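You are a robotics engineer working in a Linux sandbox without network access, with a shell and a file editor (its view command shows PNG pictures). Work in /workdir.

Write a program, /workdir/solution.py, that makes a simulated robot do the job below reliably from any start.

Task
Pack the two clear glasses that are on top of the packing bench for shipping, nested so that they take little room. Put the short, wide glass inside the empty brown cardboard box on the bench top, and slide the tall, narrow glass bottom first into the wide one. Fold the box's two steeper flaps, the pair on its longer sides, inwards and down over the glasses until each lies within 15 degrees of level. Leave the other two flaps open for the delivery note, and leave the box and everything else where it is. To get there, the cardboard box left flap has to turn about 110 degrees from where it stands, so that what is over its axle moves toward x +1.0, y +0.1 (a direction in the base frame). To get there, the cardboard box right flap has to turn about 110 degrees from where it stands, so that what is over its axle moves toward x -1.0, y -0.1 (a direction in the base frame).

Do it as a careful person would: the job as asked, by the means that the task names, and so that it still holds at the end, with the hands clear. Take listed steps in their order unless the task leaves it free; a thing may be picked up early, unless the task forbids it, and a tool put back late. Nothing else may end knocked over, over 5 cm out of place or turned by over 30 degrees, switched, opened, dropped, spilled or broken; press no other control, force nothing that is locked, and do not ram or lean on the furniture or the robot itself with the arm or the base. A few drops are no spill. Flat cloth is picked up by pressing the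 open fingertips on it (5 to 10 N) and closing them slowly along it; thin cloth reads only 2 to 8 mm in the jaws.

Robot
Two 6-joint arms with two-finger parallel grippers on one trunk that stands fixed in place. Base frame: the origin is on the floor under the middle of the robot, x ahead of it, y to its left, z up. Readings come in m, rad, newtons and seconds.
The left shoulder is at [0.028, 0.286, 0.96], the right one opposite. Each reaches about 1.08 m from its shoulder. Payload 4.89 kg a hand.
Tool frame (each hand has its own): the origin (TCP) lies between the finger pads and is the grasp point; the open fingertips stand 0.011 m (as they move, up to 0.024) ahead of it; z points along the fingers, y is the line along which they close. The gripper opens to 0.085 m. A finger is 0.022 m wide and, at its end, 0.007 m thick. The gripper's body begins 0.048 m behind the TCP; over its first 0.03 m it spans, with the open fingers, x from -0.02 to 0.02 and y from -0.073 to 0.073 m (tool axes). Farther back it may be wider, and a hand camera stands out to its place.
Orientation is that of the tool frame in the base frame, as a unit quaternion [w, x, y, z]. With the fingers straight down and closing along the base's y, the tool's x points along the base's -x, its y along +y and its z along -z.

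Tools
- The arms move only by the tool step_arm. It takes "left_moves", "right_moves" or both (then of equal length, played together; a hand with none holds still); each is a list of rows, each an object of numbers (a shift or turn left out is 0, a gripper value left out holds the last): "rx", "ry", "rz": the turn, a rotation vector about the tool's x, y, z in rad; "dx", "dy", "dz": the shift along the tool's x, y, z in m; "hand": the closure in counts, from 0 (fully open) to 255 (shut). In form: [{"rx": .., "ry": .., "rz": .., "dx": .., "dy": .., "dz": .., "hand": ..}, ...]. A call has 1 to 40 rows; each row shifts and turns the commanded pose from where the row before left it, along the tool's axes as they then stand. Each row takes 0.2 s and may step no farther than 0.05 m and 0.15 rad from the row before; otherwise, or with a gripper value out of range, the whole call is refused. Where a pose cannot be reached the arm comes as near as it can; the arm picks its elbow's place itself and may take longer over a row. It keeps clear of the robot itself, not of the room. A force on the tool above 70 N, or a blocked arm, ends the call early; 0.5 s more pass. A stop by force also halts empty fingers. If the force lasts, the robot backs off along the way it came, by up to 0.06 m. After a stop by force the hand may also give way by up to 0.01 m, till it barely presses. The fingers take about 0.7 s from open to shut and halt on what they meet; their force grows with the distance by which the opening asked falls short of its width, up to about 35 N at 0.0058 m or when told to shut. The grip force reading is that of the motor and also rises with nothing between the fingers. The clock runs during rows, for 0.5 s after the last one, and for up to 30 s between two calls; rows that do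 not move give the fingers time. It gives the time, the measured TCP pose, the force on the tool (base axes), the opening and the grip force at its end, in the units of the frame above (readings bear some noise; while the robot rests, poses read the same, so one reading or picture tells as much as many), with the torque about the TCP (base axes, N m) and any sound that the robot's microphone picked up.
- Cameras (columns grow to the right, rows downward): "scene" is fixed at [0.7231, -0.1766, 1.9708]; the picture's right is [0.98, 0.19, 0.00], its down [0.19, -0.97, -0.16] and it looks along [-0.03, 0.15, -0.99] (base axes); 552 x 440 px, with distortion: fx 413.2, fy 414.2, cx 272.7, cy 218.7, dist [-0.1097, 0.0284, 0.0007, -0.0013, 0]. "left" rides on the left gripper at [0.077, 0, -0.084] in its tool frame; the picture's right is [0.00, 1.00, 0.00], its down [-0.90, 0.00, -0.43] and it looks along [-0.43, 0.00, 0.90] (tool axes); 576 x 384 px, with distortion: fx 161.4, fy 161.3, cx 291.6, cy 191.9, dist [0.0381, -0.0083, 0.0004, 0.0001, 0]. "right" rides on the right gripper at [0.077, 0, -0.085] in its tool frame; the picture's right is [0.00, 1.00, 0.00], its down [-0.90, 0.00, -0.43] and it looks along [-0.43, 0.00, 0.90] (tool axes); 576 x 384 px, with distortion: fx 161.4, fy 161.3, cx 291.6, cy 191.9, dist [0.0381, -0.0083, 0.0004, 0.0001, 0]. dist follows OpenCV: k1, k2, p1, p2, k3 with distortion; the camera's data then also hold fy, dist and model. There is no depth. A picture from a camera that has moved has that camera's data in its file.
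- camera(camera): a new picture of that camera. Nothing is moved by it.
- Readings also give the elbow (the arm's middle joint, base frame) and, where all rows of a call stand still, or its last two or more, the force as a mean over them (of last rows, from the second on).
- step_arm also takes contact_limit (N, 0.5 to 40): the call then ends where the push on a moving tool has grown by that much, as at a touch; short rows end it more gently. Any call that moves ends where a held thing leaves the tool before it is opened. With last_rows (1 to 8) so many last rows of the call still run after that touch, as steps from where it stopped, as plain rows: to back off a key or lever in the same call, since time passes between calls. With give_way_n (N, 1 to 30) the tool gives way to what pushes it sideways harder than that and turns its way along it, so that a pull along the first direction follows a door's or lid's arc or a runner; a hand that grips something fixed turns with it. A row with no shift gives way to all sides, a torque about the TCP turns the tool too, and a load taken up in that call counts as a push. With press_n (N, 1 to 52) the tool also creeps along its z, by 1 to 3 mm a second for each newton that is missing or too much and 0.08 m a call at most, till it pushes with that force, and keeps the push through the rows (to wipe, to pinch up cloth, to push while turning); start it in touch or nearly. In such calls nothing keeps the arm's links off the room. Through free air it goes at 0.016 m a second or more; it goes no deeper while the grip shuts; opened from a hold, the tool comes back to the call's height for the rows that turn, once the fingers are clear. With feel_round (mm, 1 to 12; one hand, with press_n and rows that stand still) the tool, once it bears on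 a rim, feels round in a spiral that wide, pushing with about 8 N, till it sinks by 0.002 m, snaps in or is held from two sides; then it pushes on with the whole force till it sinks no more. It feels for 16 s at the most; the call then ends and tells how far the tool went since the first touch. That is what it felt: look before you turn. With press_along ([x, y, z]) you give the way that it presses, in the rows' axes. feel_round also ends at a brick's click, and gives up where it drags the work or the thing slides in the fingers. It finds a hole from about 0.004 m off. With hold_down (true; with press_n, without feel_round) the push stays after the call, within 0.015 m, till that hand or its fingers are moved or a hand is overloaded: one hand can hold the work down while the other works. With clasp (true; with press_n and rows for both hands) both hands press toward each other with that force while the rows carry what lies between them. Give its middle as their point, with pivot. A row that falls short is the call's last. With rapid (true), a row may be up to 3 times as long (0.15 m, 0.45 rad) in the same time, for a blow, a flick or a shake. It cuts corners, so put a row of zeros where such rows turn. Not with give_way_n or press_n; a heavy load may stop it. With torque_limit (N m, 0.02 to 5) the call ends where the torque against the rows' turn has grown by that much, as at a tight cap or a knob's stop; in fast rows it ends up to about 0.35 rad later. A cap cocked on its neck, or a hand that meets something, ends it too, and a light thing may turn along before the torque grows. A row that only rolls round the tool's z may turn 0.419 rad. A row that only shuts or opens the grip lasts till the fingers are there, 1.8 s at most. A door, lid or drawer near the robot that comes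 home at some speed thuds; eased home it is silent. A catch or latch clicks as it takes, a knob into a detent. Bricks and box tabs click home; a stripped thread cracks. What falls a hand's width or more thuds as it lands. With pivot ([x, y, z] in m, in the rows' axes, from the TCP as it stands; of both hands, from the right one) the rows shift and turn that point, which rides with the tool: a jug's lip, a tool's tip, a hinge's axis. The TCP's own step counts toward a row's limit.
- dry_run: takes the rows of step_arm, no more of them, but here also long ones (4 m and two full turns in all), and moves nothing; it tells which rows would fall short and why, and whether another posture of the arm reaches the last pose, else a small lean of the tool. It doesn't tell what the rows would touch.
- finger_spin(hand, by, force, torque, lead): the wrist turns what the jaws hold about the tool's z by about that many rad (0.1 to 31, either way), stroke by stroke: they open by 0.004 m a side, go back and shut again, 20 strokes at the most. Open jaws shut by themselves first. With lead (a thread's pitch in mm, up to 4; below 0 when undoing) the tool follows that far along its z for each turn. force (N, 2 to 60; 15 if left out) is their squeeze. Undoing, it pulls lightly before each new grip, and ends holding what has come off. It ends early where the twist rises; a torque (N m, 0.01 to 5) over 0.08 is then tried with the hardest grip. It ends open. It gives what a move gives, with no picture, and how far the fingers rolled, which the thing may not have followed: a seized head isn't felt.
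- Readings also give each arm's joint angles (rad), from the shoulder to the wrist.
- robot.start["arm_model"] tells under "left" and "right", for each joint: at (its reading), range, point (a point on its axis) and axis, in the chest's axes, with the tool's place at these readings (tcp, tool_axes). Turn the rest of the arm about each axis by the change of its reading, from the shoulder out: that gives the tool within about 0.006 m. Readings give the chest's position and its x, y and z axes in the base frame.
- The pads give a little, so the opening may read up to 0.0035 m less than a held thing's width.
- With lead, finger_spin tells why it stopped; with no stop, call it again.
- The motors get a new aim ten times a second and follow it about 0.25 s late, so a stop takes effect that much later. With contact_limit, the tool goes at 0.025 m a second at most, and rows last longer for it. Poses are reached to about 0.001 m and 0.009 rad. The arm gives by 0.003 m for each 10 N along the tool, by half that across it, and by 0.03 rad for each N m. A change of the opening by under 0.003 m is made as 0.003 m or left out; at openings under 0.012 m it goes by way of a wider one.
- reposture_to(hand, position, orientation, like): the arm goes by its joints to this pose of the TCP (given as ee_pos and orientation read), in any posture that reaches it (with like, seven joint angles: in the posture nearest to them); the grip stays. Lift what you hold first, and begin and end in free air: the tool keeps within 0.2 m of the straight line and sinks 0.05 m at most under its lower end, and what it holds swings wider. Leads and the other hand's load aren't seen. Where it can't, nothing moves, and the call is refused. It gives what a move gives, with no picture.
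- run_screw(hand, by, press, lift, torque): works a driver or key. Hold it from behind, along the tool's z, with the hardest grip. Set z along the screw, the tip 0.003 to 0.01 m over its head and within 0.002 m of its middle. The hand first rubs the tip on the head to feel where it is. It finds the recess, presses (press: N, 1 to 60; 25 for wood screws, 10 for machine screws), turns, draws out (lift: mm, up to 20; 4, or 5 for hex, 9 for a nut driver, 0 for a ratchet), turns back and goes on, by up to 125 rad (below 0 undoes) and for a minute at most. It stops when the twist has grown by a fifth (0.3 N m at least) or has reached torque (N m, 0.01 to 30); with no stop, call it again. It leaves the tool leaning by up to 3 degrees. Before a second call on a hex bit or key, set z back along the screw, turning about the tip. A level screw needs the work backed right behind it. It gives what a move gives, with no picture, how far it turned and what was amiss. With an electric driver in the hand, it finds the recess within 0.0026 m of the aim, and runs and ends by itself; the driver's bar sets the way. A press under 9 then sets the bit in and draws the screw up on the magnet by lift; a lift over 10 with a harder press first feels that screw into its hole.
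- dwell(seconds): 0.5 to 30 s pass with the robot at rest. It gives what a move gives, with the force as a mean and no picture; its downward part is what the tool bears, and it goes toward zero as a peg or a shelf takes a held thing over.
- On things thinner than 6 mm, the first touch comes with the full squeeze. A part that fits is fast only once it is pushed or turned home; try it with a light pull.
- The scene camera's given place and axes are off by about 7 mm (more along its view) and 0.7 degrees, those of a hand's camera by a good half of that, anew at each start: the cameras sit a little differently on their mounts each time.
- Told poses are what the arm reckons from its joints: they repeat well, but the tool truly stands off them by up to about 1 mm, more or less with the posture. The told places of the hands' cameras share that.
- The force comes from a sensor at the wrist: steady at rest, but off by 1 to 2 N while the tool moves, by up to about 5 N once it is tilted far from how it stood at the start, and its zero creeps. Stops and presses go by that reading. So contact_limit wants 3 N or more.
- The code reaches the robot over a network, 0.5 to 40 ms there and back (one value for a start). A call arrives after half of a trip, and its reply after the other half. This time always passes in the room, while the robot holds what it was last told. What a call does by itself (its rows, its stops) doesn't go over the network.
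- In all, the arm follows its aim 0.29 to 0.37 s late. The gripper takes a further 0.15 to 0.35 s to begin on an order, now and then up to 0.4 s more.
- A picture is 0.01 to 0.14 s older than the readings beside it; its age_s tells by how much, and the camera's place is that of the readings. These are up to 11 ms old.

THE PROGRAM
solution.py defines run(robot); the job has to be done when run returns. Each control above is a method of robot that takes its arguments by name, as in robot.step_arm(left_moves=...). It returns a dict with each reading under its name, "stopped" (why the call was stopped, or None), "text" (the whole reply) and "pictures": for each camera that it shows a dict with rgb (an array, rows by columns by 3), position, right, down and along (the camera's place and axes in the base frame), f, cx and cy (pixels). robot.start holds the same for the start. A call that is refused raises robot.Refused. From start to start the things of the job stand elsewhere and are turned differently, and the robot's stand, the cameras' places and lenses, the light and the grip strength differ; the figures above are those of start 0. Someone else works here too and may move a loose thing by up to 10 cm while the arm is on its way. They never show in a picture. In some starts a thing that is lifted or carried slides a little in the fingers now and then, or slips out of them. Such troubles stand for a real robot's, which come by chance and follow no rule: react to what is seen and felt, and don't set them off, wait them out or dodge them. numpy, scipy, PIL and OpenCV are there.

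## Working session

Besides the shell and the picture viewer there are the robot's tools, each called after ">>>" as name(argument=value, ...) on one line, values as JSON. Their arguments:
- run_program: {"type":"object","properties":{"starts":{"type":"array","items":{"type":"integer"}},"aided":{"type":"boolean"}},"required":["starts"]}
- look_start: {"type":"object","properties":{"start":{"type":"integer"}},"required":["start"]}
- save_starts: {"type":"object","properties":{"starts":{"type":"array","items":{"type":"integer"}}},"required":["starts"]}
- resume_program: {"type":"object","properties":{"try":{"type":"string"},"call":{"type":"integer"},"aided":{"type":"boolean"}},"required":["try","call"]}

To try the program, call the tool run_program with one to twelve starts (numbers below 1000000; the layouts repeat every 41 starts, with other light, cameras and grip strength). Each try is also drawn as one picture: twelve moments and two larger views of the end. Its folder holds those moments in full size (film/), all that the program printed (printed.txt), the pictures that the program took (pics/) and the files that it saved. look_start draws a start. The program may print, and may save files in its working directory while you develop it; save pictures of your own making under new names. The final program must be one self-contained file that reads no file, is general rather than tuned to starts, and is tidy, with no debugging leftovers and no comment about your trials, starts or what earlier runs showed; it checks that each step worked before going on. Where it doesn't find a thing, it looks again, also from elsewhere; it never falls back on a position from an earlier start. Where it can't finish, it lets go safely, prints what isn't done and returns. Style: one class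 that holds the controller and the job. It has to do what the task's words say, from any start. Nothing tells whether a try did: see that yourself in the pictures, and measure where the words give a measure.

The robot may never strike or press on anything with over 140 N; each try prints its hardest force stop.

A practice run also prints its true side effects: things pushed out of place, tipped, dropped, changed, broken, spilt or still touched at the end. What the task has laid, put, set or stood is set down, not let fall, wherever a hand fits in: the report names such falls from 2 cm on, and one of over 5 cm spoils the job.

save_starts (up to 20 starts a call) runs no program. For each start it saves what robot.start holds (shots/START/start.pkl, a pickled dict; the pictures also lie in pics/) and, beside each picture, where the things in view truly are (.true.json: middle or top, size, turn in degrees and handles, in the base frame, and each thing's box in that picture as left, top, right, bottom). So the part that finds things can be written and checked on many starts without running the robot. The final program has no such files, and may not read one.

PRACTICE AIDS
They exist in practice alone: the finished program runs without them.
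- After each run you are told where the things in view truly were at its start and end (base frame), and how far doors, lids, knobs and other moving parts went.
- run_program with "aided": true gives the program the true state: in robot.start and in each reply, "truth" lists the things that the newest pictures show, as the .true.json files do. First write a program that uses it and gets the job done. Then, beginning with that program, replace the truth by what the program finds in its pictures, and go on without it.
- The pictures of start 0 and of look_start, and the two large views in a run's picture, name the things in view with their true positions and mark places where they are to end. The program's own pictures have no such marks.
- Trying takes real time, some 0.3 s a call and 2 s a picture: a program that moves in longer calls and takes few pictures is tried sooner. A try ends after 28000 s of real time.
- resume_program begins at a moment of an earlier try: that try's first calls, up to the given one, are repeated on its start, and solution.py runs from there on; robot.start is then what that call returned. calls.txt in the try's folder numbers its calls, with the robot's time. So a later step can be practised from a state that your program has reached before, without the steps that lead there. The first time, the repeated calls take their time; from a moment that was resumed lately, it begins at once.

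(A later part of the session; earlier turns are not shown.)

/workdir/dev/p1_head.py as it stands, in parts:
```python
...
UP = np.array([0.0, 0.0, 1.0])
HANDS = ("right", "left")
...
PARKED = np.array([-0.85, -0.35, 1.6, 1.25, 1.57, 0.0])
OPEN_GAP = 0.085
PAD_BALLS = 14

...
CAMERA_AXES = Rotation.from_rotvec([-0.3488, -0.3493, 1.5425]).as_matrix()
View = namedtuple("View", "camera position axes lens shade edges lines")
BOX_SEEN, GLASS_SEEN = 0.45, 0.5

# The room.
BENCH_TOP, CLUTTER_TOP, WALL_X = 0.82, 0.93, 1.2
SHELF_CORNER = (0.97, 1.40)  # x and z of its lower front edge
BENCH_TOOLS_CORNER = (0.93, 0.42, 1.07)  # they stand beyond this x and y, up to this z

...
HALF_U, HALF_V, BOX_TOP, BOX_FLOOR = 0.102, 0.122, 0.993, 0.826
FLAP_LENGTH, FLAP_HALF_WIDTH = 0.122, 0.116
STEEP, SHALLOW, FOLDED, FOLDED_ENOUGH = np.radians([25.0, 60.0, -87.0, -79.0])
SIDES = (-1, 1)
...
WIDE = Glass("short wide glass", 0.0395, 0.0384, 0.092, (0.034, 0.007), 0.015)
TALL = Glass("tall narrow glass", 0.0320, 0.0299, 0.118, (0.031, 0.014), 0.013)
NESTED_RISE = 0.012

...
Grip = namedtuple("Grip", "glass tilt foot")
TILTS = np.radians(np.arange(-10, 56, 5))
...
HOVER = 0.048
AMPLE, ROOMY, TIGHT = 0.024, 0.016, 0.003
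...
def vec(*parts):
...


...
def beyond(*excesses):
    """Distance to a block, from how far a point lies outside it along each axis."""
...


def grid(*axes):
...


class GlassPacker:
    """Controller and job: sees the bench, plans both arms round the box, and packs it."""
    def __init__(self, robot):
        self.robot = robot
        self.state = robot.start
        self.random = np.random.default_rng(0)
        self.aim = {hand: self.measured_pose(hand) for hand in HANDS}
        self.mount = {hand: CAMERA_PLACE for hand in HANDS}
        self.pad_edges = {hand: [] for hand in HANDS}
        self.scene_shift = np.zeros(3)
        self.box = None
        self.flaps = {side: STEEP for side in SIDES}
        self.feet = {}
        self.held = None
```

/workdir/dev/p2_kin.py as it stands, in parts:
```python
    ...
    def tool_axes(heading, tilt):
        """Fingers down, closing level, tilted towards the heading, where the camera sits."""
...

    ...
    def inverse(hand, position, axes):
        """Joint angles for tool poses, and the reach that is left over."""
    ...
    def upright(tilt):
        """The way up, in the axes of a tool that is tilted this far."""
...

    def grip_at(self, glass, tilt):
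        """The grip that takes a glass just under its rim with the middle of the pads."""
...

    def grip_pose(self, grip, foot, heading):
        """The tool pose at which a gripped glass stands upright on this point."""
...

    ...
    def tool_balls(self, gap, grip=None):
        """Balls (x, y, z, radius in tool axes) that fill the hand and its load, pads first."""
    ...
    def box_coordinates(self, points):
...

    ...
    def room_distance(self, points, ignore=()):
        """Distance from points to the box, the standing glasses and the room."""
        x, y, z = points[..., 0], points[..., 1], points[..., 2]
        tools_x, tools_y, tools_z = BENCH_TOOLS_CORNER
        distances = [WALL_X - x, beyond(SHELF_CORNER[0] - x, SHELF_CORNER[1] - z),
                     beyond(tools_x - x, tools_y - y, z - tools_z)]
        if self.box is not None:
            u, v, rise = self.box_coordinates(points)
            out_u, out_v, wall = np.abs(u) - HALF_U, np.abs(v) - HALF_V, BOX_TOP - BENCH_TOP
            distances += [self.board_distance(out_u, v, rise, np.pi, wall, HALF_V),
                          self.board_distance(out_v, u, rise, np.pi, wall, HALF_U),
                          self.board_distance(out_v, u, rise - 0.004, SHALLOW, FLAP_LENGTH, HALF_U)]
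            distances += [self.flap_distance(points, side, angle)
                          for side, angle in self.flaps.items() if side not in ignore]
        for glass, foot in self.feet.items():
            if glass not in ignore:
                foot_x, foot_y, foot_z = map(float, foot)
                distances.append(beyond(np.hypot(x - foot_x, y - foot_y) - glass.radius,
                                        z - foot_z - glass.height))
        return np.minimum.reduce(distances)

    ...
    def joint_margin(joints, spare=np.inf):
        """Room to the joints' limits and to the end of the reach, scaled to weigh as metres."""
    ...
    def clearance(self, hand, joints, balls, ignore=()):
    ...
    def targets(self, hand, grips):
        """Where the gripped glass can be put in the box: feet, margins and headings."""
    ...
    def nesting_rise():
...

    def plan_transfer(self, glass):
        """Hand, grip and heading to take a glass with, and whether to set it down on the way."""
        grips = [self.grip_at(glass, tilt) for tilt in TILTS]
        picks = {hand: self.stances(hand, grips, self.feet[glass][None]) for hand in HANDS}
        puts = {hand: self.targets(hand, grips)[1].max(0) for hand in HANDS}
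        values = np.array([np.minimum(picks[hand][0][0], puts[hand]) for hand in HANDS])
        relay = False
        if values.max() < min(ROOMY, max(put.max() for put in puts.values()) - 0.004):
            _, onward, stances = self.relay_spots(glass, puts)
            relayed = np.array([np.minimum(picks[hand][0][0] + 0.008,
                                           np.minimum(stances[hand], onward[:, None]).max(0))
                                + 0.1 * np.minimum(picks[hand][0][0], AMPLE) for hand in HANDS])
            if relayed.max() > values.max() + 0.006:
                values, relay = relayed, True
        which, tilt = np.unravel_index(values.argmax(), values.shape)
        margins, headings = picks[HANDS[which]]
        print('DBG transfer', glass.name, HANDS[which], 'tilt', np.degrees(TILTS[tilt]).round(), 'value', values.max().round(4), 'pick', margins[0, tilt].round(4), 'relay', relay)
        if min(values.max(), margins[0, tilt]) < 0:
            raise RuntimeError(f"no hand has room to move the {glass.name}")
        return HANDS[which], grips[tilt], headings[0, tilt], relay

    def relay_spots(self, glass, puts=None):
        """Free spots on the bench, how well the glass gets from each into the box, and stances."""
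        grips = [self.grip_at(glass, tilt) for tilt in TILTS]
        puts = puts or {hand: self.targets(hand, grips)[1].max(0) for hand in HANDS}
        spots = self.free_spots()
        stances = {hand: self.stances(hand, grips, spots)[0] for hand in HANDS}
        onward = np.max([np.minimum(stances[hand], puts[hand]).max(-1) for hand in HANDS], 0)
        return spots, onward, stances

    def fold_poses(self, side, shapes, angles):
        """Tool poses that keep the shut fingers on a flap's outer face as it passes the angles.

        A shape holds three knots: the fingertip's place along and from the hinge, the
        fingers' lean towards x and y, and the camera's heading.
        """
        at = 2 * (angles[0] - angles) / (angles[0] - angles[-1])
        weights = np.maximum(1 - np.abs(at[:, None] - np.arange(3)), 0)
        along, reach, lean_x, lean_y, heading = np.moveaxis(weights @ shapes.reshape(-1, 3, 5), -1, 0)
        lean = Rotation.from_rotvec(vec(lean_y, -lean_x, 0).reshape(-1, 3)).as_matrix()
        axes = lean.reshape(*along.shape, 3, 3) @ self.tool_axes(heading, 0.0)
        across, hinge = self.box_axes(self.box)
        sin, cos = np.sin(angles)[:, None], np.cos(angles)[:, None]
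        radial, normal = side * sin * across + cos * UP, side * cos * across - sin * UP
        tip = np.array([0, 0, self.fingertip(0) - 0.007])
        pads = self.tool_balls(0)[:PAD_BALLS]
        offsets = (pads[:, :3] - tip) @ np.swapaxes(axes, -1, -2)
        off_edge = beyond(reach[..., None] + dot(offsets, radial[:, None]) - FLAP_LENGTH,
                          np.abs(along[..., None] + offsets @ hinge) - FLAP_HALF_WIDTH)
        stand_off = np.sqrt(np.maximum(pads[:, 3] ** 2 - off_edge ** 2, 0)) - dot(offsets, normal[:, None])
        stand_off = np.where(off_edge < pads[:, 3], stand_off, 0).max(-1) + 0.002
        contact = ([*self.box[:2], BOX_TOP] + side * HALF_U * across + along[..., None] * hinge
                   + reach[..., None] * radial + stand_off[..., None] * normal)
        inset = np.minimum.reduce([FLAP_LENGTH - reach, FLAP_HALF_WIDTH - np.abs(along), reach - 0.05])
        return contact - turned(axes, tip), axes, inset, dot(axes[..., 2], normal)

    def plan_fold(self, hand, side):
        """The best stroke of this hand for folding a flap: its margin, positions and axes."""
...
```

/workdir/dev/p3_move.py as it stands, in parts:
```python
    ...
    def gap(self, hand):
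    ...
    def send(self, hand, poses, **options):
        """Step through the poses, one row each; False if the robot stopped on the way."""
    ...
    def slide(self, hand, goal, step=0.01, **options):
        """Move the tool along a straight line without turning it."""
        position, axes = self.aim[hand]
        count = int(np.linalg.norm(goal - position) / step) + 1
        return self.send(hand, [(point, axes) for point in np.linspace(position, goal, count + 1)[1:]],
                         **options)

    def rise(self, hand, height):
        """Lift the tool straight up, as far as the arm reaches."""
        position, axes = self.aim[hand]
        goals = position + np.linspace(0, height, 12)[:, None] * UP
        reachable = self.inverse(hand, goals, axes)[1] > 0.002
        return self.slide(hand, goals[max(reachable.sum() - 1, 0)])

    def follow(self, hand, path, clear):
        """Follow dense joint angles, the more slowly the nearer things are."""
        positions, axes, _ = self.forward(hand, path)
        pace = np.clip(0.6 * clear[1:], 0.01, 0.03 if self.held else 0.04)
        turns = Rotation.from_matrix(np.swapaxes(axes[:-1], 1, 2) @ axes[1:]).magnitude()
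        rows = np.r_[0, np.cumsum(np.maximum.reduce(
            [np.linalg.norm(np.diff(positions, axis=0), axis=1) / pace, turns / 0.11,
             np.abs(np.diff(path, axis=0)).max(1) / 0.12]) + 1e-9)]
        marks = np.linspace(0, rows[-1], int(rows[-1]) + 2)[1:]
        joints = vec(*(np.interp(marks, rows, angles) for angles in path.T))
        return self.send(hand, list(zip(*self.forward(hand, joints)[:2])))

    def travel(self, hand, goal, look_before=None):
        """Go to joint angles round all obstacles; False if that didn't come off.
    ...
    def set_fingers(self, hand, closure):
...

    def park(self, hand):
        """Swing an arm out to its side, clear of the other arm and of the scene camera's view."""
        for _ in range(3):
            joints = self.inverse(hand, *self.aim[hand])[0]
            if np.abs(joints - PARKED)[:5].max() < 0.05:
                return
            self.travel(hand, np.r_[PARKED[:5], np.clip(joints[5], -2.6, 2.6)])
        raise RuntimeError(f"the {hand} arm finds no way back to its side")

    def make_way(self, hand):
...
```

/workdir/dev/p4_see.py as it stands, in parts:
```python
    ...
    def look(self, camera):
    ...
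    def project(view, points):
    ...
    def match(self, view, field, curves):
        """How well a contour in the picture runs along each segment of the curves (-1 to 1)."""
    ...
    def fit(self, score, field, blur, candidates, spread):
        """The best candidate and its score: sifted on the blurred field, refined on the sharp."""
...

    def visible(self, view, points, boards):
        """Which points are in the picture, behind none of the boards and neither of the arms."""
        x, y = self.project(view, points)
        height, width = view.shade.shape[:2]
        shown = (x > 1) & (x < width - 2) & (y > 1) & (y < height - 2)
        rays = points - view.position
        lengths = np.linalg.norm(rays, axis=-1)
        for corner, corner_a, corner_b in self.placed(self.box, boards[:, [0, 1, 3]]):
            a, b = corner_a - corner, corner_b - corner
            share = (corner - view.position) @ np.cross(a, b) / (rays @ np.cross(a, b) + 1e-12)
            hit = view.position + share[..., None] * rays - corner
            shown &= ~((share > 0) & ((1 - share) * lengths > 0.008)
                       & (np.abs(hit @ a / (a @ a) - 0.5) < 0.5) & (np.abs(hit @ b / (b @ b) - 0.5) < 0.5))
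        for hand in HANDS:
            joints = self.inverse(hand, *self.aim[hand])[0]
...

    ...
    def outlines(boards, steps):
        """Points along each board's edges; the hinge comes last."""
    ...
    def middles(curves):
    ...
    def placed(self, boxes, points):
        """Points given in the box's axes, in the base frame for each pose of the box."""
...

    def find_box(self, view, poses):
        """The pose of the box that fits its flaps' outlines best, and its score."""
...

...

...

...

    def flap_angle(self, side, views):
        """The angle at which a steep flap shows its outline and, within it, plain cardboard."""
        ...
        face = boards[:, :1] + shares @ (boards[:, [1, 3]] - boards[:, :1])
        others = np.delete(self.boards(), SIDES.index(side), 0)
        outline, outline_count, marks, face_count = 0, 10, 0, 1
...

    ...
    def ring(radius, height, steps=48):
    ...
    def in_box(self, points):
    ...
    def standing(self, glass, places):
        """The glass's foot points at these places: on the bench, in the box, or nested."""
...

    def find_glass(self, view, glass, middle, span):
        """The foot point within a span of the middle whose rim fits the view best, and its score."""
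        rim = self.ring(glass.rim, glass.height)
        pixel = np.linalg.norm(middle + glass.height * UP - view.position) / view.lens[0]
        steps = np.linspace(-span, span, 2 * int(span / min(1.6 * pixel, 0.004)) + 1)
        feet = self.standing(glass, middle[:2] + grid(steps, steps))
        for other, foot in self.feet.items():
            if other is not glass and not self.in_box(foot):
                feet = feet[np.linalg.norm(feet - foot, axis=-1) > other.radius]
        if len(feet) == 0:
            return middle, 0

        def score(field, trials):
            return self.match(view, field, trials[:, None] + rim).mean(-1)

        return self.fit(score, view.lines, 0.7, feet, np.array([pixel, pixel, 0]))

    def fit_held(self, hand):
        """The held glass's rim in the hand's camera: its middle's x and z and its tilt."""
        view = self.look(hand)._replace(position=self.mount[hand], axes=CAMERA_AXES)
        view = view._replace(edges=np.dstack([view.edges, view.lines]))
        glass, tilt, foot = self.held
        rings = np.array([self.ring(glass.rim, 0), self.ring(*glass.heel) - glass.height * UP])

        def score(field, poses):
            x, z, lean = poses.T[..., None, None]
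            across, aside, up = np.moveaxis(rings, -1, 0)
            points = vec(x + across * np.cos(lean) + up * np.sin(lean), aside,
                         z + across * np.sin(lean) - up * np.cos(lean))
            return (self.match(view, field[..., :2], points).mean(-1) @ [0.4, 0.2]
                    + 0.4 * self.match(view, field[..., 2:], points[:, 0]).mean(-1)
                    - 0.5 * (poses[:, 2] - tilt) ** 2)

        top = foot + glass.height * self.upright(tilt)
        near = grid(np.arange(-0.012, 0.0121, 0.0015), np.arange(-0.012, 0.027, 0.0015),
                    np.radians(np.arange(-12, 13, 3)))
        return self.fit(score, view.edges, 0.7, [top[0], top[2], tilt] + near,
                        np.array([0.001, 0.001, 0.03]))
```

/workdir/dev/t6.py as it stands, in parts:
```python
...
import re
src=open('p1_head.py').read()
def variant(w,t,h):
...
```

```bash
cd /workdir/dev; grep -h "touch at" ../runs/00[456]*/log.txt | awk '{printf "%.0f ", $4*1000}'; echo; python3 - <<'E'
s=open('p4_see.py').read()

s=s.replace('''    def visible(self, view, points, boards):
        """Which points are in the picture, behind none of the boards and neither of the arms."""''','''    def visible(self, view, points, boards):
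        """Which points are in the picture, behind none of the boards and neither of the arms."""''')
s=s.replace("in self.placed(self.box, boards[:, [0, 1, 3]]):","in boards[:, [0, 1, 3]]:")
s=s.replace("others = np.delete(self.boards(), SIDES.index(side), 0)","others = np.delete(self.placed(self.box, self.boards()), SIDES.index(side), 0)")
a=s.index('    def find_box'); b=s.index('    def flap_angle')
s=s[:a]+'''    def find_box(self, view, middle, span):
        """The pose of the box, within a span of the middle, that fits its flaps' outlines best."""
        edges = self.outlines(self.boards()[:4], 4)
        steps = (np.arange(-reach, reach, 0.0125) for reach in span)
        poses = middle + grid(*steps, np.radians(np.arange(-90, 90, 5)))

        def score(field, boxes):
            return self.match(view, field, self.placed(boxes, edges)).mean((1, 2, 3))

        blur = 0.0042 * view.lens[0] / max(view.position[2] - BOX_TOP, 0.1)
        return self.fit(score, view.edges, blur, poses, np.array([0.008, 0.008, 0.05]))[0]

    def fit_box(self, view, guess):
        """A pose of the box refined by all its edges in view, or None if they don't bear it out."""
        boards = self.boards()
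        edges = self.outlines(boards, 8)
        edges = np.concatenate([*edges[:4], *edges[4:6, :3], edges[6:, 1]])
        shown = self.visible(view, self.placed(guess, self.middles(edges)), self.placed(guess, boards))
        if shown.sum() < 64:
            return None

        def score(field, boxes):
            return self.match(view, field, self.placed(boxes, edges))[:, shown].mean(-1)

        near = grid(*[np.linspace(-0.028, 0.028, 15)] * 2, np.linspace(-0.06, 0.06, 5))
        box, value = self.fit(score, view.edges, 1.5, guess + near, np.array([0.003, 0.003, 0.02]))
        print('DBG    box', view.camera, shown.sum(), round(value, 2), box.round(4))
        return box if value > BOX_SEEN else None

'''+s[b:]
a=s.index('    def find_glass')
s=s[:a]+'''    def find_glass(self, view, glass, middle, span):
        """The foot point, within a span of the middle, whose rim fits best, and its score.

        A rim is mostly a dark line against the bench, and mostly an edge in the dim box.
        """
        rim = self.ring(glass.rim, glass.height)
        pixel = np.linalg.norm(middle + glass.height * UP - view.position) / view.lens[0]
        steps = (np.arange(-reach, reach, min(1.6 * pixel, 0.004)) for reach in span)
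        feet = self.standing(glass, middle[:2] + grid(*steps))
        for other, foot in self.feet.items():
            if other is not glass and not self.in_box(foot):
                feet = feet[np.linalg.norm(feet - foot, axis=-1) > other.radius]
        if len(feet) == 0:
            return middle, 0

        def score(field, trials):
            rims, share = trials[:, None] + rim, np.where(self.in_box(trials), 0.7, 0.3)
            return (share * self.match(view, field[..., :2], rims).mean(-1)
                    + (1 - share) * self.match(view, field[..., 2:], rims).mean(-1))

        foot, value = self.fit(score, np.dstack([view.edges, view.lines]), 0.7, feet,
                               np.array([pixel, pixel, 0]))
        print('DBG    glass', view.camera, glass.name[:5], span[0], round(value, 2), foot.round(4))
        return foot, value

    def fit_held(self, view):
        """The held glass in its hand's view: x and z of its rim's middle, and its tilt; or None."""
        view = view._replace(position=self.mount[view.camera], axes=CAMERA_AXES)
        glass, tilt, foot = self.held
        rings = np.array([self.ring(glass.rim, 0), self.ring(*glass.heel) - glass.height * UP])

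        def score(field, poses):
            x, z, lean = poses.T[..., None, None]
            across, aside, up = np.moveaxis(rings, -1, 0)
            points = vec(x + across * np.cos(lean) + up * np.sin(lean), aside,
                         z + across * np.sin(lean) - up * np.cos(lean))
            return (self.match(view, field[..., :2], points).mean(-1) @ [0.4, 0.2]
                    + 0.4 * self.match(view, field[..., 2:], points[:, 0]).mean(-1)
                    - 0.5 * (poses[:, 2] - tilt) ** 2)

        x, _, z = foot + glass.height * self.upright(tilt)
        near = grid(np.arange(-0.012, 0.0121, 0.0015), np.arange(-0.012, 0.027, 0.0015),
                    np.radians(np.arange(-12, 13, 3)))
        pose, value = self.fit(score, np.dstack([view.edges, view.lines]), 0.7, [x, z, tilt] + near,
                               np.array([0.001, 0.001, 0.03]))
        print('DBG    held', round(value, 2), ((pose - [x, z, tilt]) * [1e3, 1e3, 57.3]).round(1))
        return pose if value > GLASS_SEEN else None

    def map_bench(self, scene):
        """Note the spots where the bench is bare for a glass's width and more all round."""
        x, y = (np.arange(middle - reach, middle + reach, 0.01)
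                for middle, reach in zip(BENCH_MIDDLE, BENCH_SPAN))
        cells = vec(x[:, None], y, BENCH_TOP)
        colour = cv2.remap(cv2.GaussianBlur(scene.shade, (0, 0), 1), *self.project(scene, cells),
                           cv2.INTER_LINEAR)
        shown = self.visible(scene, cells, self.placed(self.box, self.boards())) & ~self.in_box(cells)
        to_glass = np.min([np.linalg.norm(cells - foot, axis=-1) for foot in self.feet.values()], 0)
        colour -= np.median(colour[to_glass < 0.09], 0)
        brightness = colour.mean(-1)
        tint = np.linalg.norm(colour - brightness[..., None], axis=-1)
        bare = shown & (tint < 0.09) & (brightness > -0.7) & (brightness < 0.4) | (to_glass < 0.065)
        roomy = ndimage.distance_transform_edt(np.pad(bare, 1))[1:-1, 1:-1] > 5.5
        self.spots = np.vstack([cells[::3, ::3][roomy[::3, ::3]], *self.feet.values()])

    # ---------------------------------------------------------------- keeping track

    def tour(self):
        """Views of the bench from one place after another, the scene camera's first."""
        for hand in HANDS:
            self.park(hand)
        yield self.look("scene")
        for hand, x, y, heading in VANTAGES:
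            self.make_way(hand)
            middle = BENCH_MIDDLE if self.box is None else self.box
            joints, spare = self.inverse(hand, vec(middle[0] + x, middle[1] + y, VANTAGE_HEIGHT),
                                         self.tool_axes(heading, VANTAGE_TILT))
            if self.joint_margin(joints, spare) > 0 and self.travel(hand, joints):
                yield self.look(hand)

    def locate_box(self):
        """Find the box, measure it with a hand's camera, and correct the scene camera by that."""
        in_scene = None
        for view in self.tour():
            box = None if self.box is None else self.fit_box(view, self.box)
            if box is None:
                box = self.fit_box(view, self.find_box(view, BENCH_MIDDLE * [1, 1, 0], BENCH_SPAN))
            if box is None:
                continue
            self.box = box
            if view.camera == "scene":
                in_scene = box
                continue
            if in_scene is not None and np.linalg.norm((box - in_scene)[:2]) < 0.04:
                self.scene_shift = (box - in_scene) * [1, 1, 0]
            return
        raise RuntimeError("the box can't be seen")

    def locate_glasses(self):
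        """Find the glasses whose places aren't known, the plainer one first."""
        views = []
        for view in self.tour():
            views.append(view)
            while len(self.feet) < len(GLASSES):
                found = {glass: self.find_glass(view, glass, BENCH_MIDDLE, BENCH_SPAN)
                         for glass in GLASSES if glass not in self.feet}
                glass = max(found, key=lambda each: found[each][1])
                if found[glass][1] < GLASS_FOUND:
                    break
                self.feet[glass] = found[glass][0]
            if len(self.feet) == len(GLASSES):
                if self.spots is None:
                    self.map_bench(views[0])
                return
        raise RuntimeError("a glass can't be seen")

    def box_drift(self, box):
        """How far a corner of the box moves, at most, if the box is taken to be here instead."""
        return np.linalg.norm((box - self.box)[:2]) + 0.16 * abs(box[2] - self.box[2])

    def track_box(self, near, scene):
        """Refine the box's pose, or find it again if it was moved; True if it changed much."""
        for sought in (False, True):
            guess = self.find_box(scene, self.box, (0.12, 0.12)) if sought else self.box
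            for view in (near, scene):
                box = self.fit_box(view, guess)
                if box is None:
                    continue
                drift = self.box_drift(box)
                if drift > 0.018:
                    print('DBG box moved', self.box, box)
                    for glass in [each for each, foot in self.feet.items() if self.in_box(foot)]:
                        self.forget(glass)
                elif view is scene:
                    return False
                self.box = box
                return drift > 0.005
        return False

    def track_glass(self, glass, near, scene):
        """Check a standing glass, and seek it if its place is empty; True if the place changed."""
        known = self.feet[glass]
        rim, boards = known + self.ring(glass.rim, glass.height), self.placed(self.box, self.boards())
        views = [view for view in (near, scene) if self.visible(view, rim, boards).mean() > 0.6]
        for span, wanted in ((0.02, GLASS_SEEN), (0.12, GLASS_FOUND)):
            for view in views if span < 0.1 or not views else (scene, near):
                foot, score = self.find_glass(view, glass, known, (span, span))
                if score > wanted:
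                    slack = 0.012 if view is scene or glass in self.measured else 0.005
                    if np.linalg.norm((foot - known)[:2]) < slack:
                        return False
                    print('DBG glass moved' if span > .1 else 'DBG glass shifted', glass.name, known, foot)
                    self.forget(glass)
                    self.feet[glass] = foot
                    return True
        return False

    def track_held(self, view):
        """Follow the held glass if it has slid or turned in the fingers; True if it has."""
        pose = self.fit_held(view)
        if pose is None or self.held_pose is None:
            return False
        x, z, turn = pose - self.held_pose
        turn *= abs(turn) > 0.04
        if np.hypot(x, z) < 0.003 and abs(turn) < 0.06:
            return False
        glass, tilt, foot = self.held
        top = foot + glass.height * self.upright(tilt) + [x, 0, z]
        self.held = Grip(glass, tilt + turn, top - glass.height * self.upright(tilt + turn))
        self.held_pose = self.held_pose + [x, z, turn]
        print('DBG slid', glass.name, np.round([x * 1e3, z * 1e3, turn * 57.3], 1))
        return True

    def glance(self, hand):
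        """Check on everything by a hand's camera and the scene's; True if plans are out of date."""
        near, scene = self.look(hand), self.look("scene")
        changes = [self.track_box(near, scene)]
        if not self.is_nested():
            changes += [self.track_glass(glass, near, scene) for glass in list(self.feet)]
        if self.held is not None:
            changes.append(self.track_held(near))
        return any(changes)

    def measure(self, hand, glass):
        """Measure a glass from just above it; False if it isn't about where it should be."""
        known = self.feet[glass]
        foot, score = self.find_glass(self.look(hand), glass, known, (0.02, 0.02))
        if score > GLASS_SEEN:
            self.feet[glass] = foot
            self.measured.add(glass)
            return np.linalg.norm(foot - known) < 0.012
        self.rise(hand, 0.06)
        self.glance(hand)
        if self.feet.get(glass) is known:
            print('DBG LOST sight', glass.name)
            self.forget(glass)
        return False

    def forget(self, glass):
        self.feet.pop(glass, None)
        self.measured.discard(glass)

'''
open('p4_see.py','w').write(s)

s=open('p1_head.py').read()
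s=s.replace('''BOX_SEEN, GLASS_SEEN = 0.45, 0.5
''','''# The least scores of an outline: where the thing is expected, and where it may be anywhere.
BOX_SEEN, GLASS_SEEN, GLASS_FOUND = 0.45, 0.4, 0.5
# Where to look from: the hand, its x and y from the box, and its camera's heading.
VANTAGES = (("right", -0.13, -0.2, 0.9), ("right", -0.1, -0.45, 0.3), ("right", -0.08, -0.03, 0.4),
            ("left", -0.08, 0.03, -0.4), ("left", -0.13, 0.2, -0.9), ("left", -0.1, 0.4, -0.3))
VANTAGE_HEIGHT, VANTAGE_TILT = 1.2, 0.65
''')
s=s.replace('''BENCH_TOP, CLUTTER_TOP, WALL_X = 0.82, 0.93, 1.2
''','''BENCH_TOP, CLUTTER_TOP, WALL_X = 0.82, 0.93, 1.2
BENCH_MIDDLE, BENCH_SPAN = np.array([0.85, 0.0, BENCH_TOP]), (0.28, 0.58)
''')
s=s.replace('''NESTED_RISE = 0.012''','''GLASSES = (WIDE, TALL)
NESTED_RISE = 0.012''')
s=s.replace("np.radians([25.0, 60.0, -87.0, -79.0])","np.radians([25.0, 60.0, -87.0, -77.0])")
s=s.replace('''        self.feet = {}
        self.held = None
''','''        self.spots = None
        self.feet = {}
        self.measured = set()
        self.held = self.held_pose = None
''')
open('p1_head.py','w').write(s)

s=open('p2_kin.py').read()
s=s.replace('''        if self.box is not None:
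            u, v, rise''','''        if self.box is None:
            distances.append(beyond(BENCH_MIDDLE[0] - BENCH_SPAN[0] - x, z - BOX_TOP - FLAP_LENGTH))
        else:
            u, v, rise''')
a=s.index('    def plan_transfer'); b=s.index('    def fold_poses')
s=s[:a]+'''    def plan_transfer(self, glass):
        """Hand, grip and heading to take a glass with, and a spot to set it down on the way.

        The spot is None where one grip serves both to take the glass and to pack it.
        """
        grips = [self.grip_at(glass, tilt) for tilt in TILTS]
        picks, headings = np.swapaxes([self.stances(hand, grips, self.feet[glass][None])
                                       for hand in HANDS], 0, 1)[:, :, 0]
        puts = np.array([self.targets(hand, grips)[1].max(0) for hand in HANDS])
        values, relayed = np.minimum(picks, puts), None
        if values.max() < min(ROOMY, puts.max() - 0.004):
            spots = self.free_spots(glass)
            stances = np.array([self.stances(hand, grips, spots)[0] for hand in HANDS])
            onward = np.minimum(stances, puts[:, None]).max((0, 2))
            way = np.linalg.norm(spots - self.feet[glass], axis=1)
            via = np.minimum(stances, onward[:, None]) - 0.005 * way[:, None]
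            better = np.minimum(picks + 0.008, via.max(1)) + 0.1 * np.minimum(picks, AMPLE)
            if better.max() > values.max() + 0.006:
                values, relayed = better, spots[via.argmax(1)]
        best = np.unravel_index(values.argmax(), values.shape)
        print('DBG transfer', glass.name, HANDS[best[0]], 'tilt', np.degrees(TILTS[best[1]]).round(), 'value', values.max().round(4), 'pick', picks[best].round(4), 'relay', None if relayed is None else relayed[best])
        if min(values[best], picks[best]) < 0:
            raise RuntimeError(f"no hand has room to move the {glass.name}")
        return HANDS[best[0]], grips[best[1]], headings[best], None if relayed is None else relayed[best]

    def free_spots(self, glass):
        """The spots on the bench that are clear of the box and of the other glass."""
        room = self.room_distance(self.spots + 0.05 * UP, (glass,))
        return self.spots[room > min(0.06, room.max() - 0.01)]

'''+s[b:]
open('p2_kin.py','w').write(s)

s=open('p3_move.py').read()
a=s.index('    def rise'); b=s.index('    def follow')
s=s[:a]+'''    def rise(self, hand, height):
        """Lift the tool straight up, as far as the arm reaches and has room."""
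        position, axes = self.aim[hand]
        goals = position + np.linspace(0, height, 12)[:, None] * UP
        joints, spare = self.inverse(hand, goals, axes)
        clear = self.clearance(hand, joints, self.tool_balls(self.gap(hand), self.held), GLASSES)
        free = np.cumprod((spare > 0.002) & (clear > min(clear[0] - 0.004, 0)))
        goal = goals[max(free.sum() - 1, 0)]
        return self.slide(hand, goal) and self.send(hand, [self.aim[hand]])

'''+s[b:]
s=s.replace("marks = np.linspace(0, rows[-1], int(rows[-1]) + 2)[1:]","marks = np.r_[np.linspace(0, rows[-1], int(rows[-1]) + 2)[1:], rows[-1]]")
s=s.replace('''        """Follow dense joint angles, the more slowly the nearer things are."""''','''        """Follow dense joint angles, the more slowly the nearer things are, and come to rest."""''')
s=s.replace('''        return self.slide(hand, goal) and self.send(hand, [self.aim[hand]])''','''        return self.slide(hand, goal)''')
s=s.replace('''        """Move the tool along a straight line without turning it."""
        position, axes = self.aim[hand]
        count = int(np.linalg.norm(goal - position) / step) + 1
        return self.send(hand, [(point, axes) for point in np.linspace(position, goal, count + 1)[1:]],
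                         **options)''','''        """Move the tool along a straight line without turning it, and come to rest."""
        position, axes = self.aim[hand]
        points = np.linspace(position, goal, int(np.linalg.norm(goal - position) / step) + 2)
        return self.send(hand, [(point, axes) for point in (*points[1:], goal)], **options)''')
s=s.replace('''        goal = goals[max(free.sum() - 1, 0)]
        return self.slide(hand, goal)''','''        return self.slide(hand, goals[max(free.sum() - 1, 0)])''')
open('p3_move.py','w').write(s)
E
cat > p5_job.py <<'E'
    # ---------------------------------------------------------------- the job

    def holds(self, hand, glass):
        return abs(self.state[hand + "_finger_gap"] - 2 * glass.radius) < 0.006

    def is_nested(self):
        """Whether the tall glass stands in the wide one, and that in the box."""
        return (len(self.feet) == len(GLASSES) and self.in_box(self.feet[WIDE])
                and np.linalg.norm((self.feet[TALL] - self.feet[WIDE])[:2]) < 0.014)

    def is_packed(self, glass):
        """Whether a close look found the glass in its place; the wide one must admit the tall."""
        if glass not in self.measured or not self.in_box(self.feet[glass]):
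            return False
        if glass is TALL or self.is_nested():
            return self.is_nested()
        grips = [self.grip_at(TALL, tilt) for tilt in TILTS]
        return any(self.targets(hand, grips)[1].max() > TIGHT for hand in HANDS)

    def approach(self, hand, grip, heading):
        """Bring the open hand over a standing glass and measure it; False if it isn't there."""
        self.make_way(hand)
        position, axes = self.grip_pose(grip, self.feet[grip.glass], heading)
        return (self.travel(hand, self.inverse(hand, position + HOVER * UP, axes)[0], 0.11)
                and self.measure(hand, grip.glass))

    def take(self, hand, grip, heading):
        """Grip the glass under the hand and lift it a little; False if it wasn't gripped."""
        position, axes = self.grip_pose(grip, self.feet[grip.glass], heading)
        if (self.send(hand, [(position + HOVER * UP, axes)] * 2)
                and self.slide(hand, position, 0.005, contact_limit=TOUCH)):
            self.set_fingers(hand, SHUT)
            if self.holds(hand, grip.glass):
                self.held = grip
                self.forget(grip.glass)
                self.held_pose = self.fit_held(self.look(hand))
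            else:
                self.set_fingers(hand, OPEN)
        self.rise(hand, HOVER)
        return self.held is not None

    def destination(self, hand, spot):
        """Foot point and heading for the held glass: in the box, or on the bench near a spot."""
        glass = self.held.glass
        if spot is None and (glass is WIDE or WIDE in self.feet and self.in_box(self.feet[WIDE])):
            feet, margins, headings = self.targets(hand, [self.held])
            if margins.max() > 0:
                print('DBG  destination', margins.max().round(4), np.round(self.box_coordinates(feet[margins.argmax()]), 3))
                return feet[margins.argmax()], headings[margins.argmax(), 0]
        spots = self.free_spots(glass)
        margins, headings = self.stances(hand, [self.held], spots)
        way = np.linalg.norm(spots - (self.aim[hand][0] if spot is None else spot), axis=1)
        best = (np.minimum(margins[:, 0], ROOMY) - 0.03 * way).argmax()
        print('DBG  relay spot', spots[best], margins[best].round(4))
        return spots[best], headings[best, 0]

    def lower(self, hand, position):
        """Feel the way down to a tool position; True if the load comes to rest about there."""
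        above = self.aim[hand][0]
        if self.slide(hand, position + 0.015 * UP, 0.005, contact_limit=TOUCH):
            self.slide(hand, position - 0.018 * UP, 0.002, contact_limit=TOUCH)
        height = self.aim[hand][0][2] - position[2]
        print('DBG  touch at', height)
        if -0.008 < height < 0.016:
            return True
        print('DBG LOST touch', height)
        self.slide(hand, above)
        return False

    def release(self, hand, foot):
        """Let go of the glass, which stands on this point, and see that it stays there."""
        glass, self.held = self.held.glass, None
        self.feet[glass] = foot
        self.set_fingers(hand, OPEN)
        self.rise(hand, HOVER)
        self.measure(hand, glass)

    def note_slip(self, hand):
        """The glass has slipped out: get clear of it and look for it under the hand."""
        position, axes = self.aim[hand]
        glass, below, self.held = self.held.glass, position + axes @ self.held.foot, None
        print('DBG LOST', glass.name, below)
        self.feet[glass] = self.standing(glass, below)
        self.rise(hand, 0.03)
        self.set_fingers(hand, OPEN)
        self.measure(hand, glass)

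    def put(self, hand, spot):
        """Carry the held glass into the box, or to a spot on the bench, and set it down.

        If it won't go into the box, it is set on the bench, to be taken afresh.
        """
        glass, misses = self.held.glass, 0
        for attempt in range(14):
            if not self.holds(hand, glass):
                return self.note_slip(hand)
            if spot is None and (misses > 1 or attempt > 8):
                spot = self.aim[hand][0]
                self.measured.clear()
            foot, heading = self.destination(hand, spot)
            position, axes = self.grip_pose(self.held, foot, heading)
            if not self.in_box(foot):
                rise, pause = HOVER, 0.1
            else:
                rise, pause = (HOVER, 0.22) if glass is WIDE else (self.nesting_rise(), 0.16)
            if (not self.travel(hand, self.inverse(hand, position + rise * UP, axes)[0], pause)
                    or self.glance(hand)):
                continue
            if self.lower(hand, position) and self.holds(hand, glass):
                return self.release(hand, foot)
            misses += 1
        self.slide(hand, self.aim[hand][0] - 0.4 * UP, 0.005, contact_limit=TOUCH)
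        self.release(hand, self.standing(glass, self.aim[hand][0]))
        raise RuntimeError(f"the {glass.name} found no place and was set down where it was")

    def pack(self):
        """Put the wide glass into the box and the tall one into the wide one."""
        for _ in range(20):
            if len(self.feet) < len(GLASSES):
                self.locate_glasses()
            glass = next((each for each in GLASSES if not self.is_packed(each)), None)
            if glass is None:
                return
            hand, grip, heading, spot = self.plan_transfer(glass)
            if (self.approach(hand, grip, heading) and not self.is_packed(glass)
                    and self.take(hand, grip, heading)):
                self.put(hand, spot)
        raise RuntimeError("the glasses couldn't be brought to their places")

    def fold(self, side):
        """Push a steep flap in and down with the shut fingers until it is seen to lie level."""
        for _ in range(6):
            plans = {hand: self.plan_fold(hand, side) for hand in HANDS}
            hand = max(HANDS, key=lambda each: min(plans[each][0], 0.02) - 0.002 * self.is_parked(each))
            margin, positions, axes = plans[hand]
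            print('DBG fold', side, hand, {h: round(p[0], 4) for h, p in plans.items()})
            stroke = self.inverse(hand, positions, axes)[0]
            self.make_way(hand)
            if self.gap(hand) > 0:
                self.set_fingers(hand, SHUT)
            if margin < -TIGHT or not self.travel(hand, stroke[0], 0.1):
                continue
            self.follow(hand, stroke, np.zeros(len(stroke)))
            self.flaps[side] = FOLDED
            self.rise(hand, 0.05)
            views = self.look(hand), self.look("scene")
            self.track_box(*views)
            self.flaps[side] = self.flap_angle(side, views)
            print('DBG flaps', {k: np.degrees(v).round(1) for k, v in self.flaps.items()})
            if self.flaps[side] < FOLDED_ENOUGH:
                return
        raise RuntimeError("a steep flap doesn't come to lie level")

    def run(self):
        steps = ["packing the glasses", "folding the near flap", "folding the far flap",
                 "moving the hands clear"]
        try:
            for hand in HANDS:
                self.view(hand, self.state["pictures"][hand])
            self.locate_box()
            self.pack()
            steps.pop(0)
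            for side in sorted(SIDES, key=lambda each: each * np.cos(self.box[2])):
                self.fold(side)
                steps.pop(0)
            for hand in HANDS:
                self.park(hand)
            print("Done: the glasses are nested in the box and both steep flaps lie level.")
        except (RuntimeError, self.robot.Refused) as trouble:
            print(f"Stopped because {trouble}. Not done: {', '.join(steps)}.")


def run(robot):
    GlassPacker(robot).run()
E
python3 - <<'E'
s=open('/workdir/dev/p3_move.py').read()
s=s.replace('''    def park(self, hand):
        """Swing an arm out to its side, clear of the other arm and of the scene camera's view."""
        for _ in range(3):
            joints = self.inverse(hand, *self.aim[hand])[0]
            if np.abs(joints - PARKED)[:5].max() < 0.05:
                return
            self.travel(hand, np.r_[PARKED[:5], np.clip(joints[5], -2.6, 2.6)])
''','''    def is_parked(self, hand):
        return np.abs(self.inverse(hand, *self.aim[hand])[0] - PARKED)[:5].max() < 0.05

    def park(self, hand):
        """Swing an arm out to its side, clear of the other arm and of the scene camera's view."""
        for _ in range(4):
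            if self.is_parked(hand):
                return
            roll = self.inverse(hand, *self.aim[hand])[0][5]
            self.travel(hand, np.r_[PARKED[:5], np.clip(roll, -2.6, 2.6)])
''')
open('/workdir/dev/p3_move.py','w').write(s)
s=open('/workdir/dev/p1_head.py').read()
s=s.replace("OPEN_GAP = 0.085\n","OPEN, SHUT, OPEN_GAP = 0, 255, 0.085\nTOUCH = 4  # the force in N that counts as a touch\n")
open('/workdir/dev/p1_head.py','w').write(s)
E
cat > p6_dbg.py <<'E'


import builtins, pickle as _pickle
_log = open('log.txt', 'w')
def print(*a, **k):
    builtins.print(*a, **k, file=_log, flush=True)
    if not str(a[0]).startswith('DBG') or any(w in str(a[0]) for w in ('LOST', 'TILTED', 'moved', 'no route')):
        builtins.print(str(' '.join(map(str, a)))[:140])
def _look(self, camera):
    import sys
    reply = self.robot.camera(camera=camera)
    self.count = getattr(self, 'count', 0) + 1
    pic = dict(reply['pictures'][camera]); pic['rgb'] = cv2.imencode('.png', pic['rgb'])[1]
    tag = sys._getframe(1).f_code.co_name + '<' + sys._getframe(2).f_code.co_name
    _pickle.dump(dict(name=camera, pic=pic, truth=reply.get('truth'), state={k: v for k, v in self.state.items() if k != 'pictures'}, aim=self.aim,
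                     held=None if self.held is None else (self.held.glass.name, self.held.tilt, self.held.foot), tag=tag,
                     est=dict(box=self.box, flaps=self.flaps, feet={g.name: f for g, f in self.feet.items()}, mount=self.mount, shift=self.scene_shift)), open(f'snap{self.count:03d}_{camera}.pkl', 'wb'))
    print('DBG   look', self.count, camera, tag)
    return self.view(camera, reply['pictures'][camera])
GlassPacker.look = _look
E
cat > mk.sh <<'E'
cd /workdir/dev; cat p1_head.py p2_kin.py p3_move.py p4_see.py p5_job.py p6_dbg.py > ../solution.py; python3 -m pyflakes ../solution.py 2>/dev/null; python3 -c "compile(open('/workdir/solution.py').read(),'s','exec')"
E
sh mk.sh
```

```text
2 0 3 3 1 1 3 1 2 1 1 2 1 3 3 -1 1 3 1 0 3 0 1 3 1 2 -0 3 -0 6 1 
```

>>> run_program(starts=[1,3])

```text
start 1: the program ran to its end; ended at 215 s after 102 calls; force stops 0; side effects: none; picture: runs/008_start1/film.png
truly, at the start (base frame, m): tea glass middle [0.984, -0.326, 0.866], turned 168.0 degrees; cardboard box middle [0.756, 0.173, 0.906], turned -122.0 degrees; drinking glass middle [0.706, -0.302, 0.879], turned 160.0 degrees; cardboard box left flap middle [0.823, 0.282, 1.048], turned to 25.0 degrees (shut -90.0, open 60.0); cardboard box right flap middle [0.689, 0.064, 1.048], turned to 25.0 degrees (shut -90.0, open 60.0); cardboard box front flap middle [0.607, 0.264, 1.027], turned to 60.0 degrees (shut -90.0, open 60.0)
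truly, at the end (base frame, m): cardboard box middle [0.756, 0.173, 0.906], turned -122.0 degrees; cardboard box left flap middle [0.778, 0.208, 0.995], turned to -87.7 degrees (shut -90.0, open 60.0); cardboard box right flap middle [0.735, 0.138, 0.993], turned to -89.8 degrees (shut -90.0, open 60.0); cardboard box front flap middle [0.607, 0.264, 1.027], turned to 60.0 degrees (shut -90.0, open 60.0)
truly, parts that move: cardboard box left flap turns from -90 (shut) to 60 (open) degrees: 25 at the start, -87.7 to 25.1 on the way, -87.7 at the end; cardboard box right flap turns from -90 (shut) to 60 (open) degrees: 25 at the start, -89.8 to 25 on the way, -89.8 at the end; cardboard box front flap turns from -90 (shut) to 60 (open) degrees: 60 at the start, 60 to 60 on the way, 60 at the end; cardboard box back flap turns from -90 (shut) to 60 (open) degrees: 60 at the start, 60 to 60 on the way, 60 at the end; hire remotes drawer slides from 0 (shut) to 312 (open) mm: 0 at the start, 0 to 0 on the way, 0 at the end; brackets drawer slides from 0 (shut) to 312 (open) mm: 0 at the start, 0 to 0 on the way, 0 at the end; bag sealer arm turns from 36 (shut) to 0 (open) degrees: 36 at the start, 36 to 36 on the way, 36 at the end; packing tape drawer slides from 0 (shut) to 312 (open) mm: 0 at the start, 0 to 0 on the way, 0 at the end
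Done: the glasses are nested in the box and both steep flaps lie level.

start 3: the program ran to its end; ended at 171 s after 87 calls; force stops 0; side effects: none; picture: runs/008_start3/film.png
truly, at the start (base frame, m): tea glass middle [0.865, -0.167, 0.866], turned -155.0 degrees; cardboard box middle [0.857, 0.125, 0.906], turned 117.0 degrees; drinking glass middle [0.652, -0.321, 0.879], turned 24.0 degrees; cardboard box left flap middle [0.914, 0.011, 1.048], turned to 25.0 degrees (shut -90.0, open 60.0); cardboard box right flap middle [0.8, 0.239, 1.048], turned to 25.0 degrees (shut -90.0, open 60.0); cardboard box back flap middle [0.701, 0.047, 1.027], turned to 60.0 degrees (shut -90.0, open 60.0)
truly, at the end (base frame, m): cardboard box middle [0.857, 0.125, 0.906], turned 117.0 degrees; cardboard box left flap middle [0.875, 0.088, 0.995], turned to -87.9 degrees (shut -90.0, open 60.0); cardboard box right flap middle [0.839, 0.162, 0.993], turned to -90.0 degrees (shut -90.0, open 60.0)
truly, parts that move: cardboard box left flap turns from -90 (shut) to 60 (open) degrees: 25 at the start, -87.9 to 25.1 on the way, -87.9 at the end; cardboard box right flap turns from -90 (shut) to 60 (open) degrees: 25 at the start, -90 to 25.1 on the way, -90 at the end; cardboard box back flap turns from -90 (shut) to 60 (open) degrees: 60 at the start, 60 to 60 on the way, 60 at the end; cardboard box front flap turns from -90 (shut) to 60 (open) degrees: 60 at the start, 60 to 60 on the way, 60 at the end; hire remotes drawer slides from 0 (shut) to 312 (open) mm: 0 at the start, 0 to 0 on the way, 0 at the end; brackets drawer slides from 0 (shut) to 312 (open) mm: 0 at the start, 0 to 0 on the way, 0 at the end; bag sealer arm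 turns from 36 (shut) to 0 (open) degrees: 36 at the start, 36 to 36 on the way, 36 at the end
Done: the glasses are nested in the box and both steep flaps lie level.
```

```bash
cd /workdir; grep -v "send\|look" runs/008_start3/log.txt | cut -c1-130 | head -120
```

```text
DBG  route right clear [214.5 115.  115. ]
DBG  route left clear [178.3 115.  115. ]
DBG    box scene 180 0.66 [ 0.8551  0.1237 -1.096 ]
DBG  route right clear [114.8 104.3 104.3]
DBG    box right 155 0.69 [ 0.8574  0.1284 -1.1029]
DBG  route right clear [106.8 106.8 115. ]
DBG    glass scene short 0.28 0.76 [ 0.8697 -0.1633  0.82  ]
DBG    glass scene tall  0.28 0.65 [ 0.6578 -0.3205  0.82  ]
DBG    glass scene tall  0.28 0.65 [ 0.6578 -0.3205  0.82  ]
DBG transfer short wide glass right tilt 10.0 value 0.02 pick 0.0286 relay None
DBG  route right clear [115.   17.7  17.7]
DBG    box scene 180 0.65 [ 0.8573  0.1283 -1.0964]
DBG    glass right short 0.02 0.9 [ 0.8656 -0.1663  0.82  ]
DBG glass shifted short wide glass [ 0.86970746 -0.16333739  0.82      ] [ 0.86564591 -0.16634815  0.82      ]
DBG    glass right tall  0.02 0.26 [ 0.6833 -0.3042  0.82  ]
DBG    glass scene tall  0.12 0.31 [ 0.6021 -0.3999  0.82  ]
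DBG    glass right tall  0.12 0.26 [ 0.6443 -0.2586  0.82  ]
DBG transfer short wide glass right tilt 10.0 value 0.02 pick 0.0288 relay None
DBG  route right clear [77.3 17.7 17.7]
DBG    box scene 180 0.66 [ 0.8574  0.1284 -1.096 ]
DBG    glass right tall  0.02 0.26 [ 0.6835 -0.3043  0.82  ]
DBG    glass scene tall  0.12 0.31 [ 0.6018 -0.4     0.82  ]
DBG    glass right tall  0.12 0.26 [ 0.6834 -0.3042  0.82  ]
DBG    glass right short 0.02 0.89 [ 0.8658 -0.166   0.82  ]
DBG    glass right short 0.02 0.85 [ 0.8652 -0.1678  0.82  ]
DBG    held 0.67 [-0.2  1.3  2.6]
DBG  destination 0.02 [-0.    -0.041 -0.167]
DBG  route right clear [35.  28.7 28.7]
DBG    box right 149 0.59 [ 0.857   0.1267 -1.1033]
DBG    held 0.63 [0.4 0.6 1.8]
DBG    box scene 162 0.64 [ 0.8565  0.1288 -1.097 ]
DBG    glass scene tall  0.02 0.65 [ 0.6577 -0.3203  0.82  ]
DBG    held 0.63 [ 2.4 -3.6 -1.1]
DBG slid short wide glass [ 2.6 -4.9 -3.7]
DBG  destination 0.017 [ 0.    -0.049 -0.167]
DBG  route right clear [29.7 23.8 23.8]
DBG    box scene 162 0.64 [ 0.8565  0.1288 -1.0974]
DBG    glass scene tall  0.02 0.64 [ 0.6577 -0.3203  0.82  ]
DBG    held 0.62 [-0.4  1.2  2.3]
DBG    box scene 162 0.64 [ 0.8567  0.1288 -1.0969]
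DBG    glass scene tall  0.02 0.65 [ 0.6577 -0.3203  0.82  ]
DBG    held 0.63 [-0.2  1.3  2.4]
DBG  touch at 0.008582911759085099
DBG    glass right short 0.02 0.65 [0.8092 0.0981 0.826 ]
DBG transfer tall narrow glass left tilt 20.0 value 0.0239 pick 0.0255 relay None
DBG  route right clear [ 21.  21. 115.]
DBG  route left clear [114.9  26.   26. ]
DBG    box scene 181 0.68 [ 0.8575  0.1277 -1.0977]
DBG    glass left tall  0.02 0.83 [ 0.6524 -0.3204  0.82  ]
DBG glass shifted tall narrow glass [ 0.65775178 -0.32045945  0.82      ] [ 0.65239829 -0.32044384  0.82      ]
DBG    glass scene short 0.02 0.69 [0.8111 0.1024 0.826 ]
DBG transfer tall narrow glass left tilt 20.0 value 0.0239 pick 0.0259 relay None
DBG  route left clear [88.1 26.  26. ]
DBG    box scene 181 0.67 [ 0.8573  0.1278 -1.0984]
DBG    glass scene short 0.02 0.69 [0.811  0.1024 0.826 ]
DBG    glass left tall  0.02 0.87 [ 0.6526 -0.3206  0.82  ]
DBG    glass left tall  0.02 0.72 [ 0.6524 -0.3207  0.82  ]
DBG    held 0.66 [-1.5  1.3  0.9]
DBG  destination 0.0239 [ 0.004 -0.055 -0.155]
DBG  route left clear [35. 17. 17.]
DBG    box left 160 0.61 [ 0.8575  0.1253 -1.1038]
DBG    glass left short 0.02 0.41 [0.8069 0.093  0.826 ]
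DBG    held 0.65 [-1.4  1.   1.1]
DBG    box left 95 0.66 [ 0.8575  0.1253 -1.1089]
DBG    glass left short 0.02 0.45 [0.8065 0.0961 0.826 ]
DBG    held 0.66 [-0.9 -0.3 -3.6]
DBG slid tall narrow glass [ 0.6 -1.6 -4.5]
DBG  destination 0.0242 [ 0.003 -0.055 -0.155]
DBG  route left clear [17.5 17.  17. ]
DBG    box left 95 0.66 [ 0.8577  0.1253 -1.1083]
DBG    glass left short 0.02 0.46 [0.8064 0.0959 0.826 ]
DBG    held 0.66 [-1.5  1.4  1. ]
DBG    box left 90 0.61 [ 0.858   0.1254 -1.1096]
DBG    glass left short 0.02 0.47 [0.8063 0.0953 0.826 ]
DBG    held 0.61 [-0.1 -0.6 -2.4]
DBG  touch at 0.002179157616301164
DBG    glass left tall  0.02 0.69 [0.8118 0.0991 0.838 ]
DBG fold -1 left {'right': np.float64(0.0258), 'left': np.float64(0.0322)}
DBG  route left clear [11.  11.  12.2]
DBG    box left 164 0.57 [ 0.858   0.126  -1.1115]
DBG    box left 128 0.65 [ 0.8576  0.1257 -1.1067]
DBG flaps {-1: np.float64(-83.0), 1: np.float64(25.0)}
DBG fold 1 right {'right': np.float64(0.0289), 'left': np.float64(0.0157)}
DBG  route left clear [ 43.6  43.6 115. ]
DBG  route right clear [114.9  12.7  12.7]
DBG    box right 129 0.74 [ 0.8554  0.127  -1.1075]
DBG    box right 94 0.69 [ 0.857   0.1252 -1.1018]
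DBG flaps {-1: np.float64(-83.0), 1: np.float64(-86.0)}
DBG  route right clear [ 39.9  39.9 115. ]
Done: the glasses are nested in the box and both steep flaps lie level.
```

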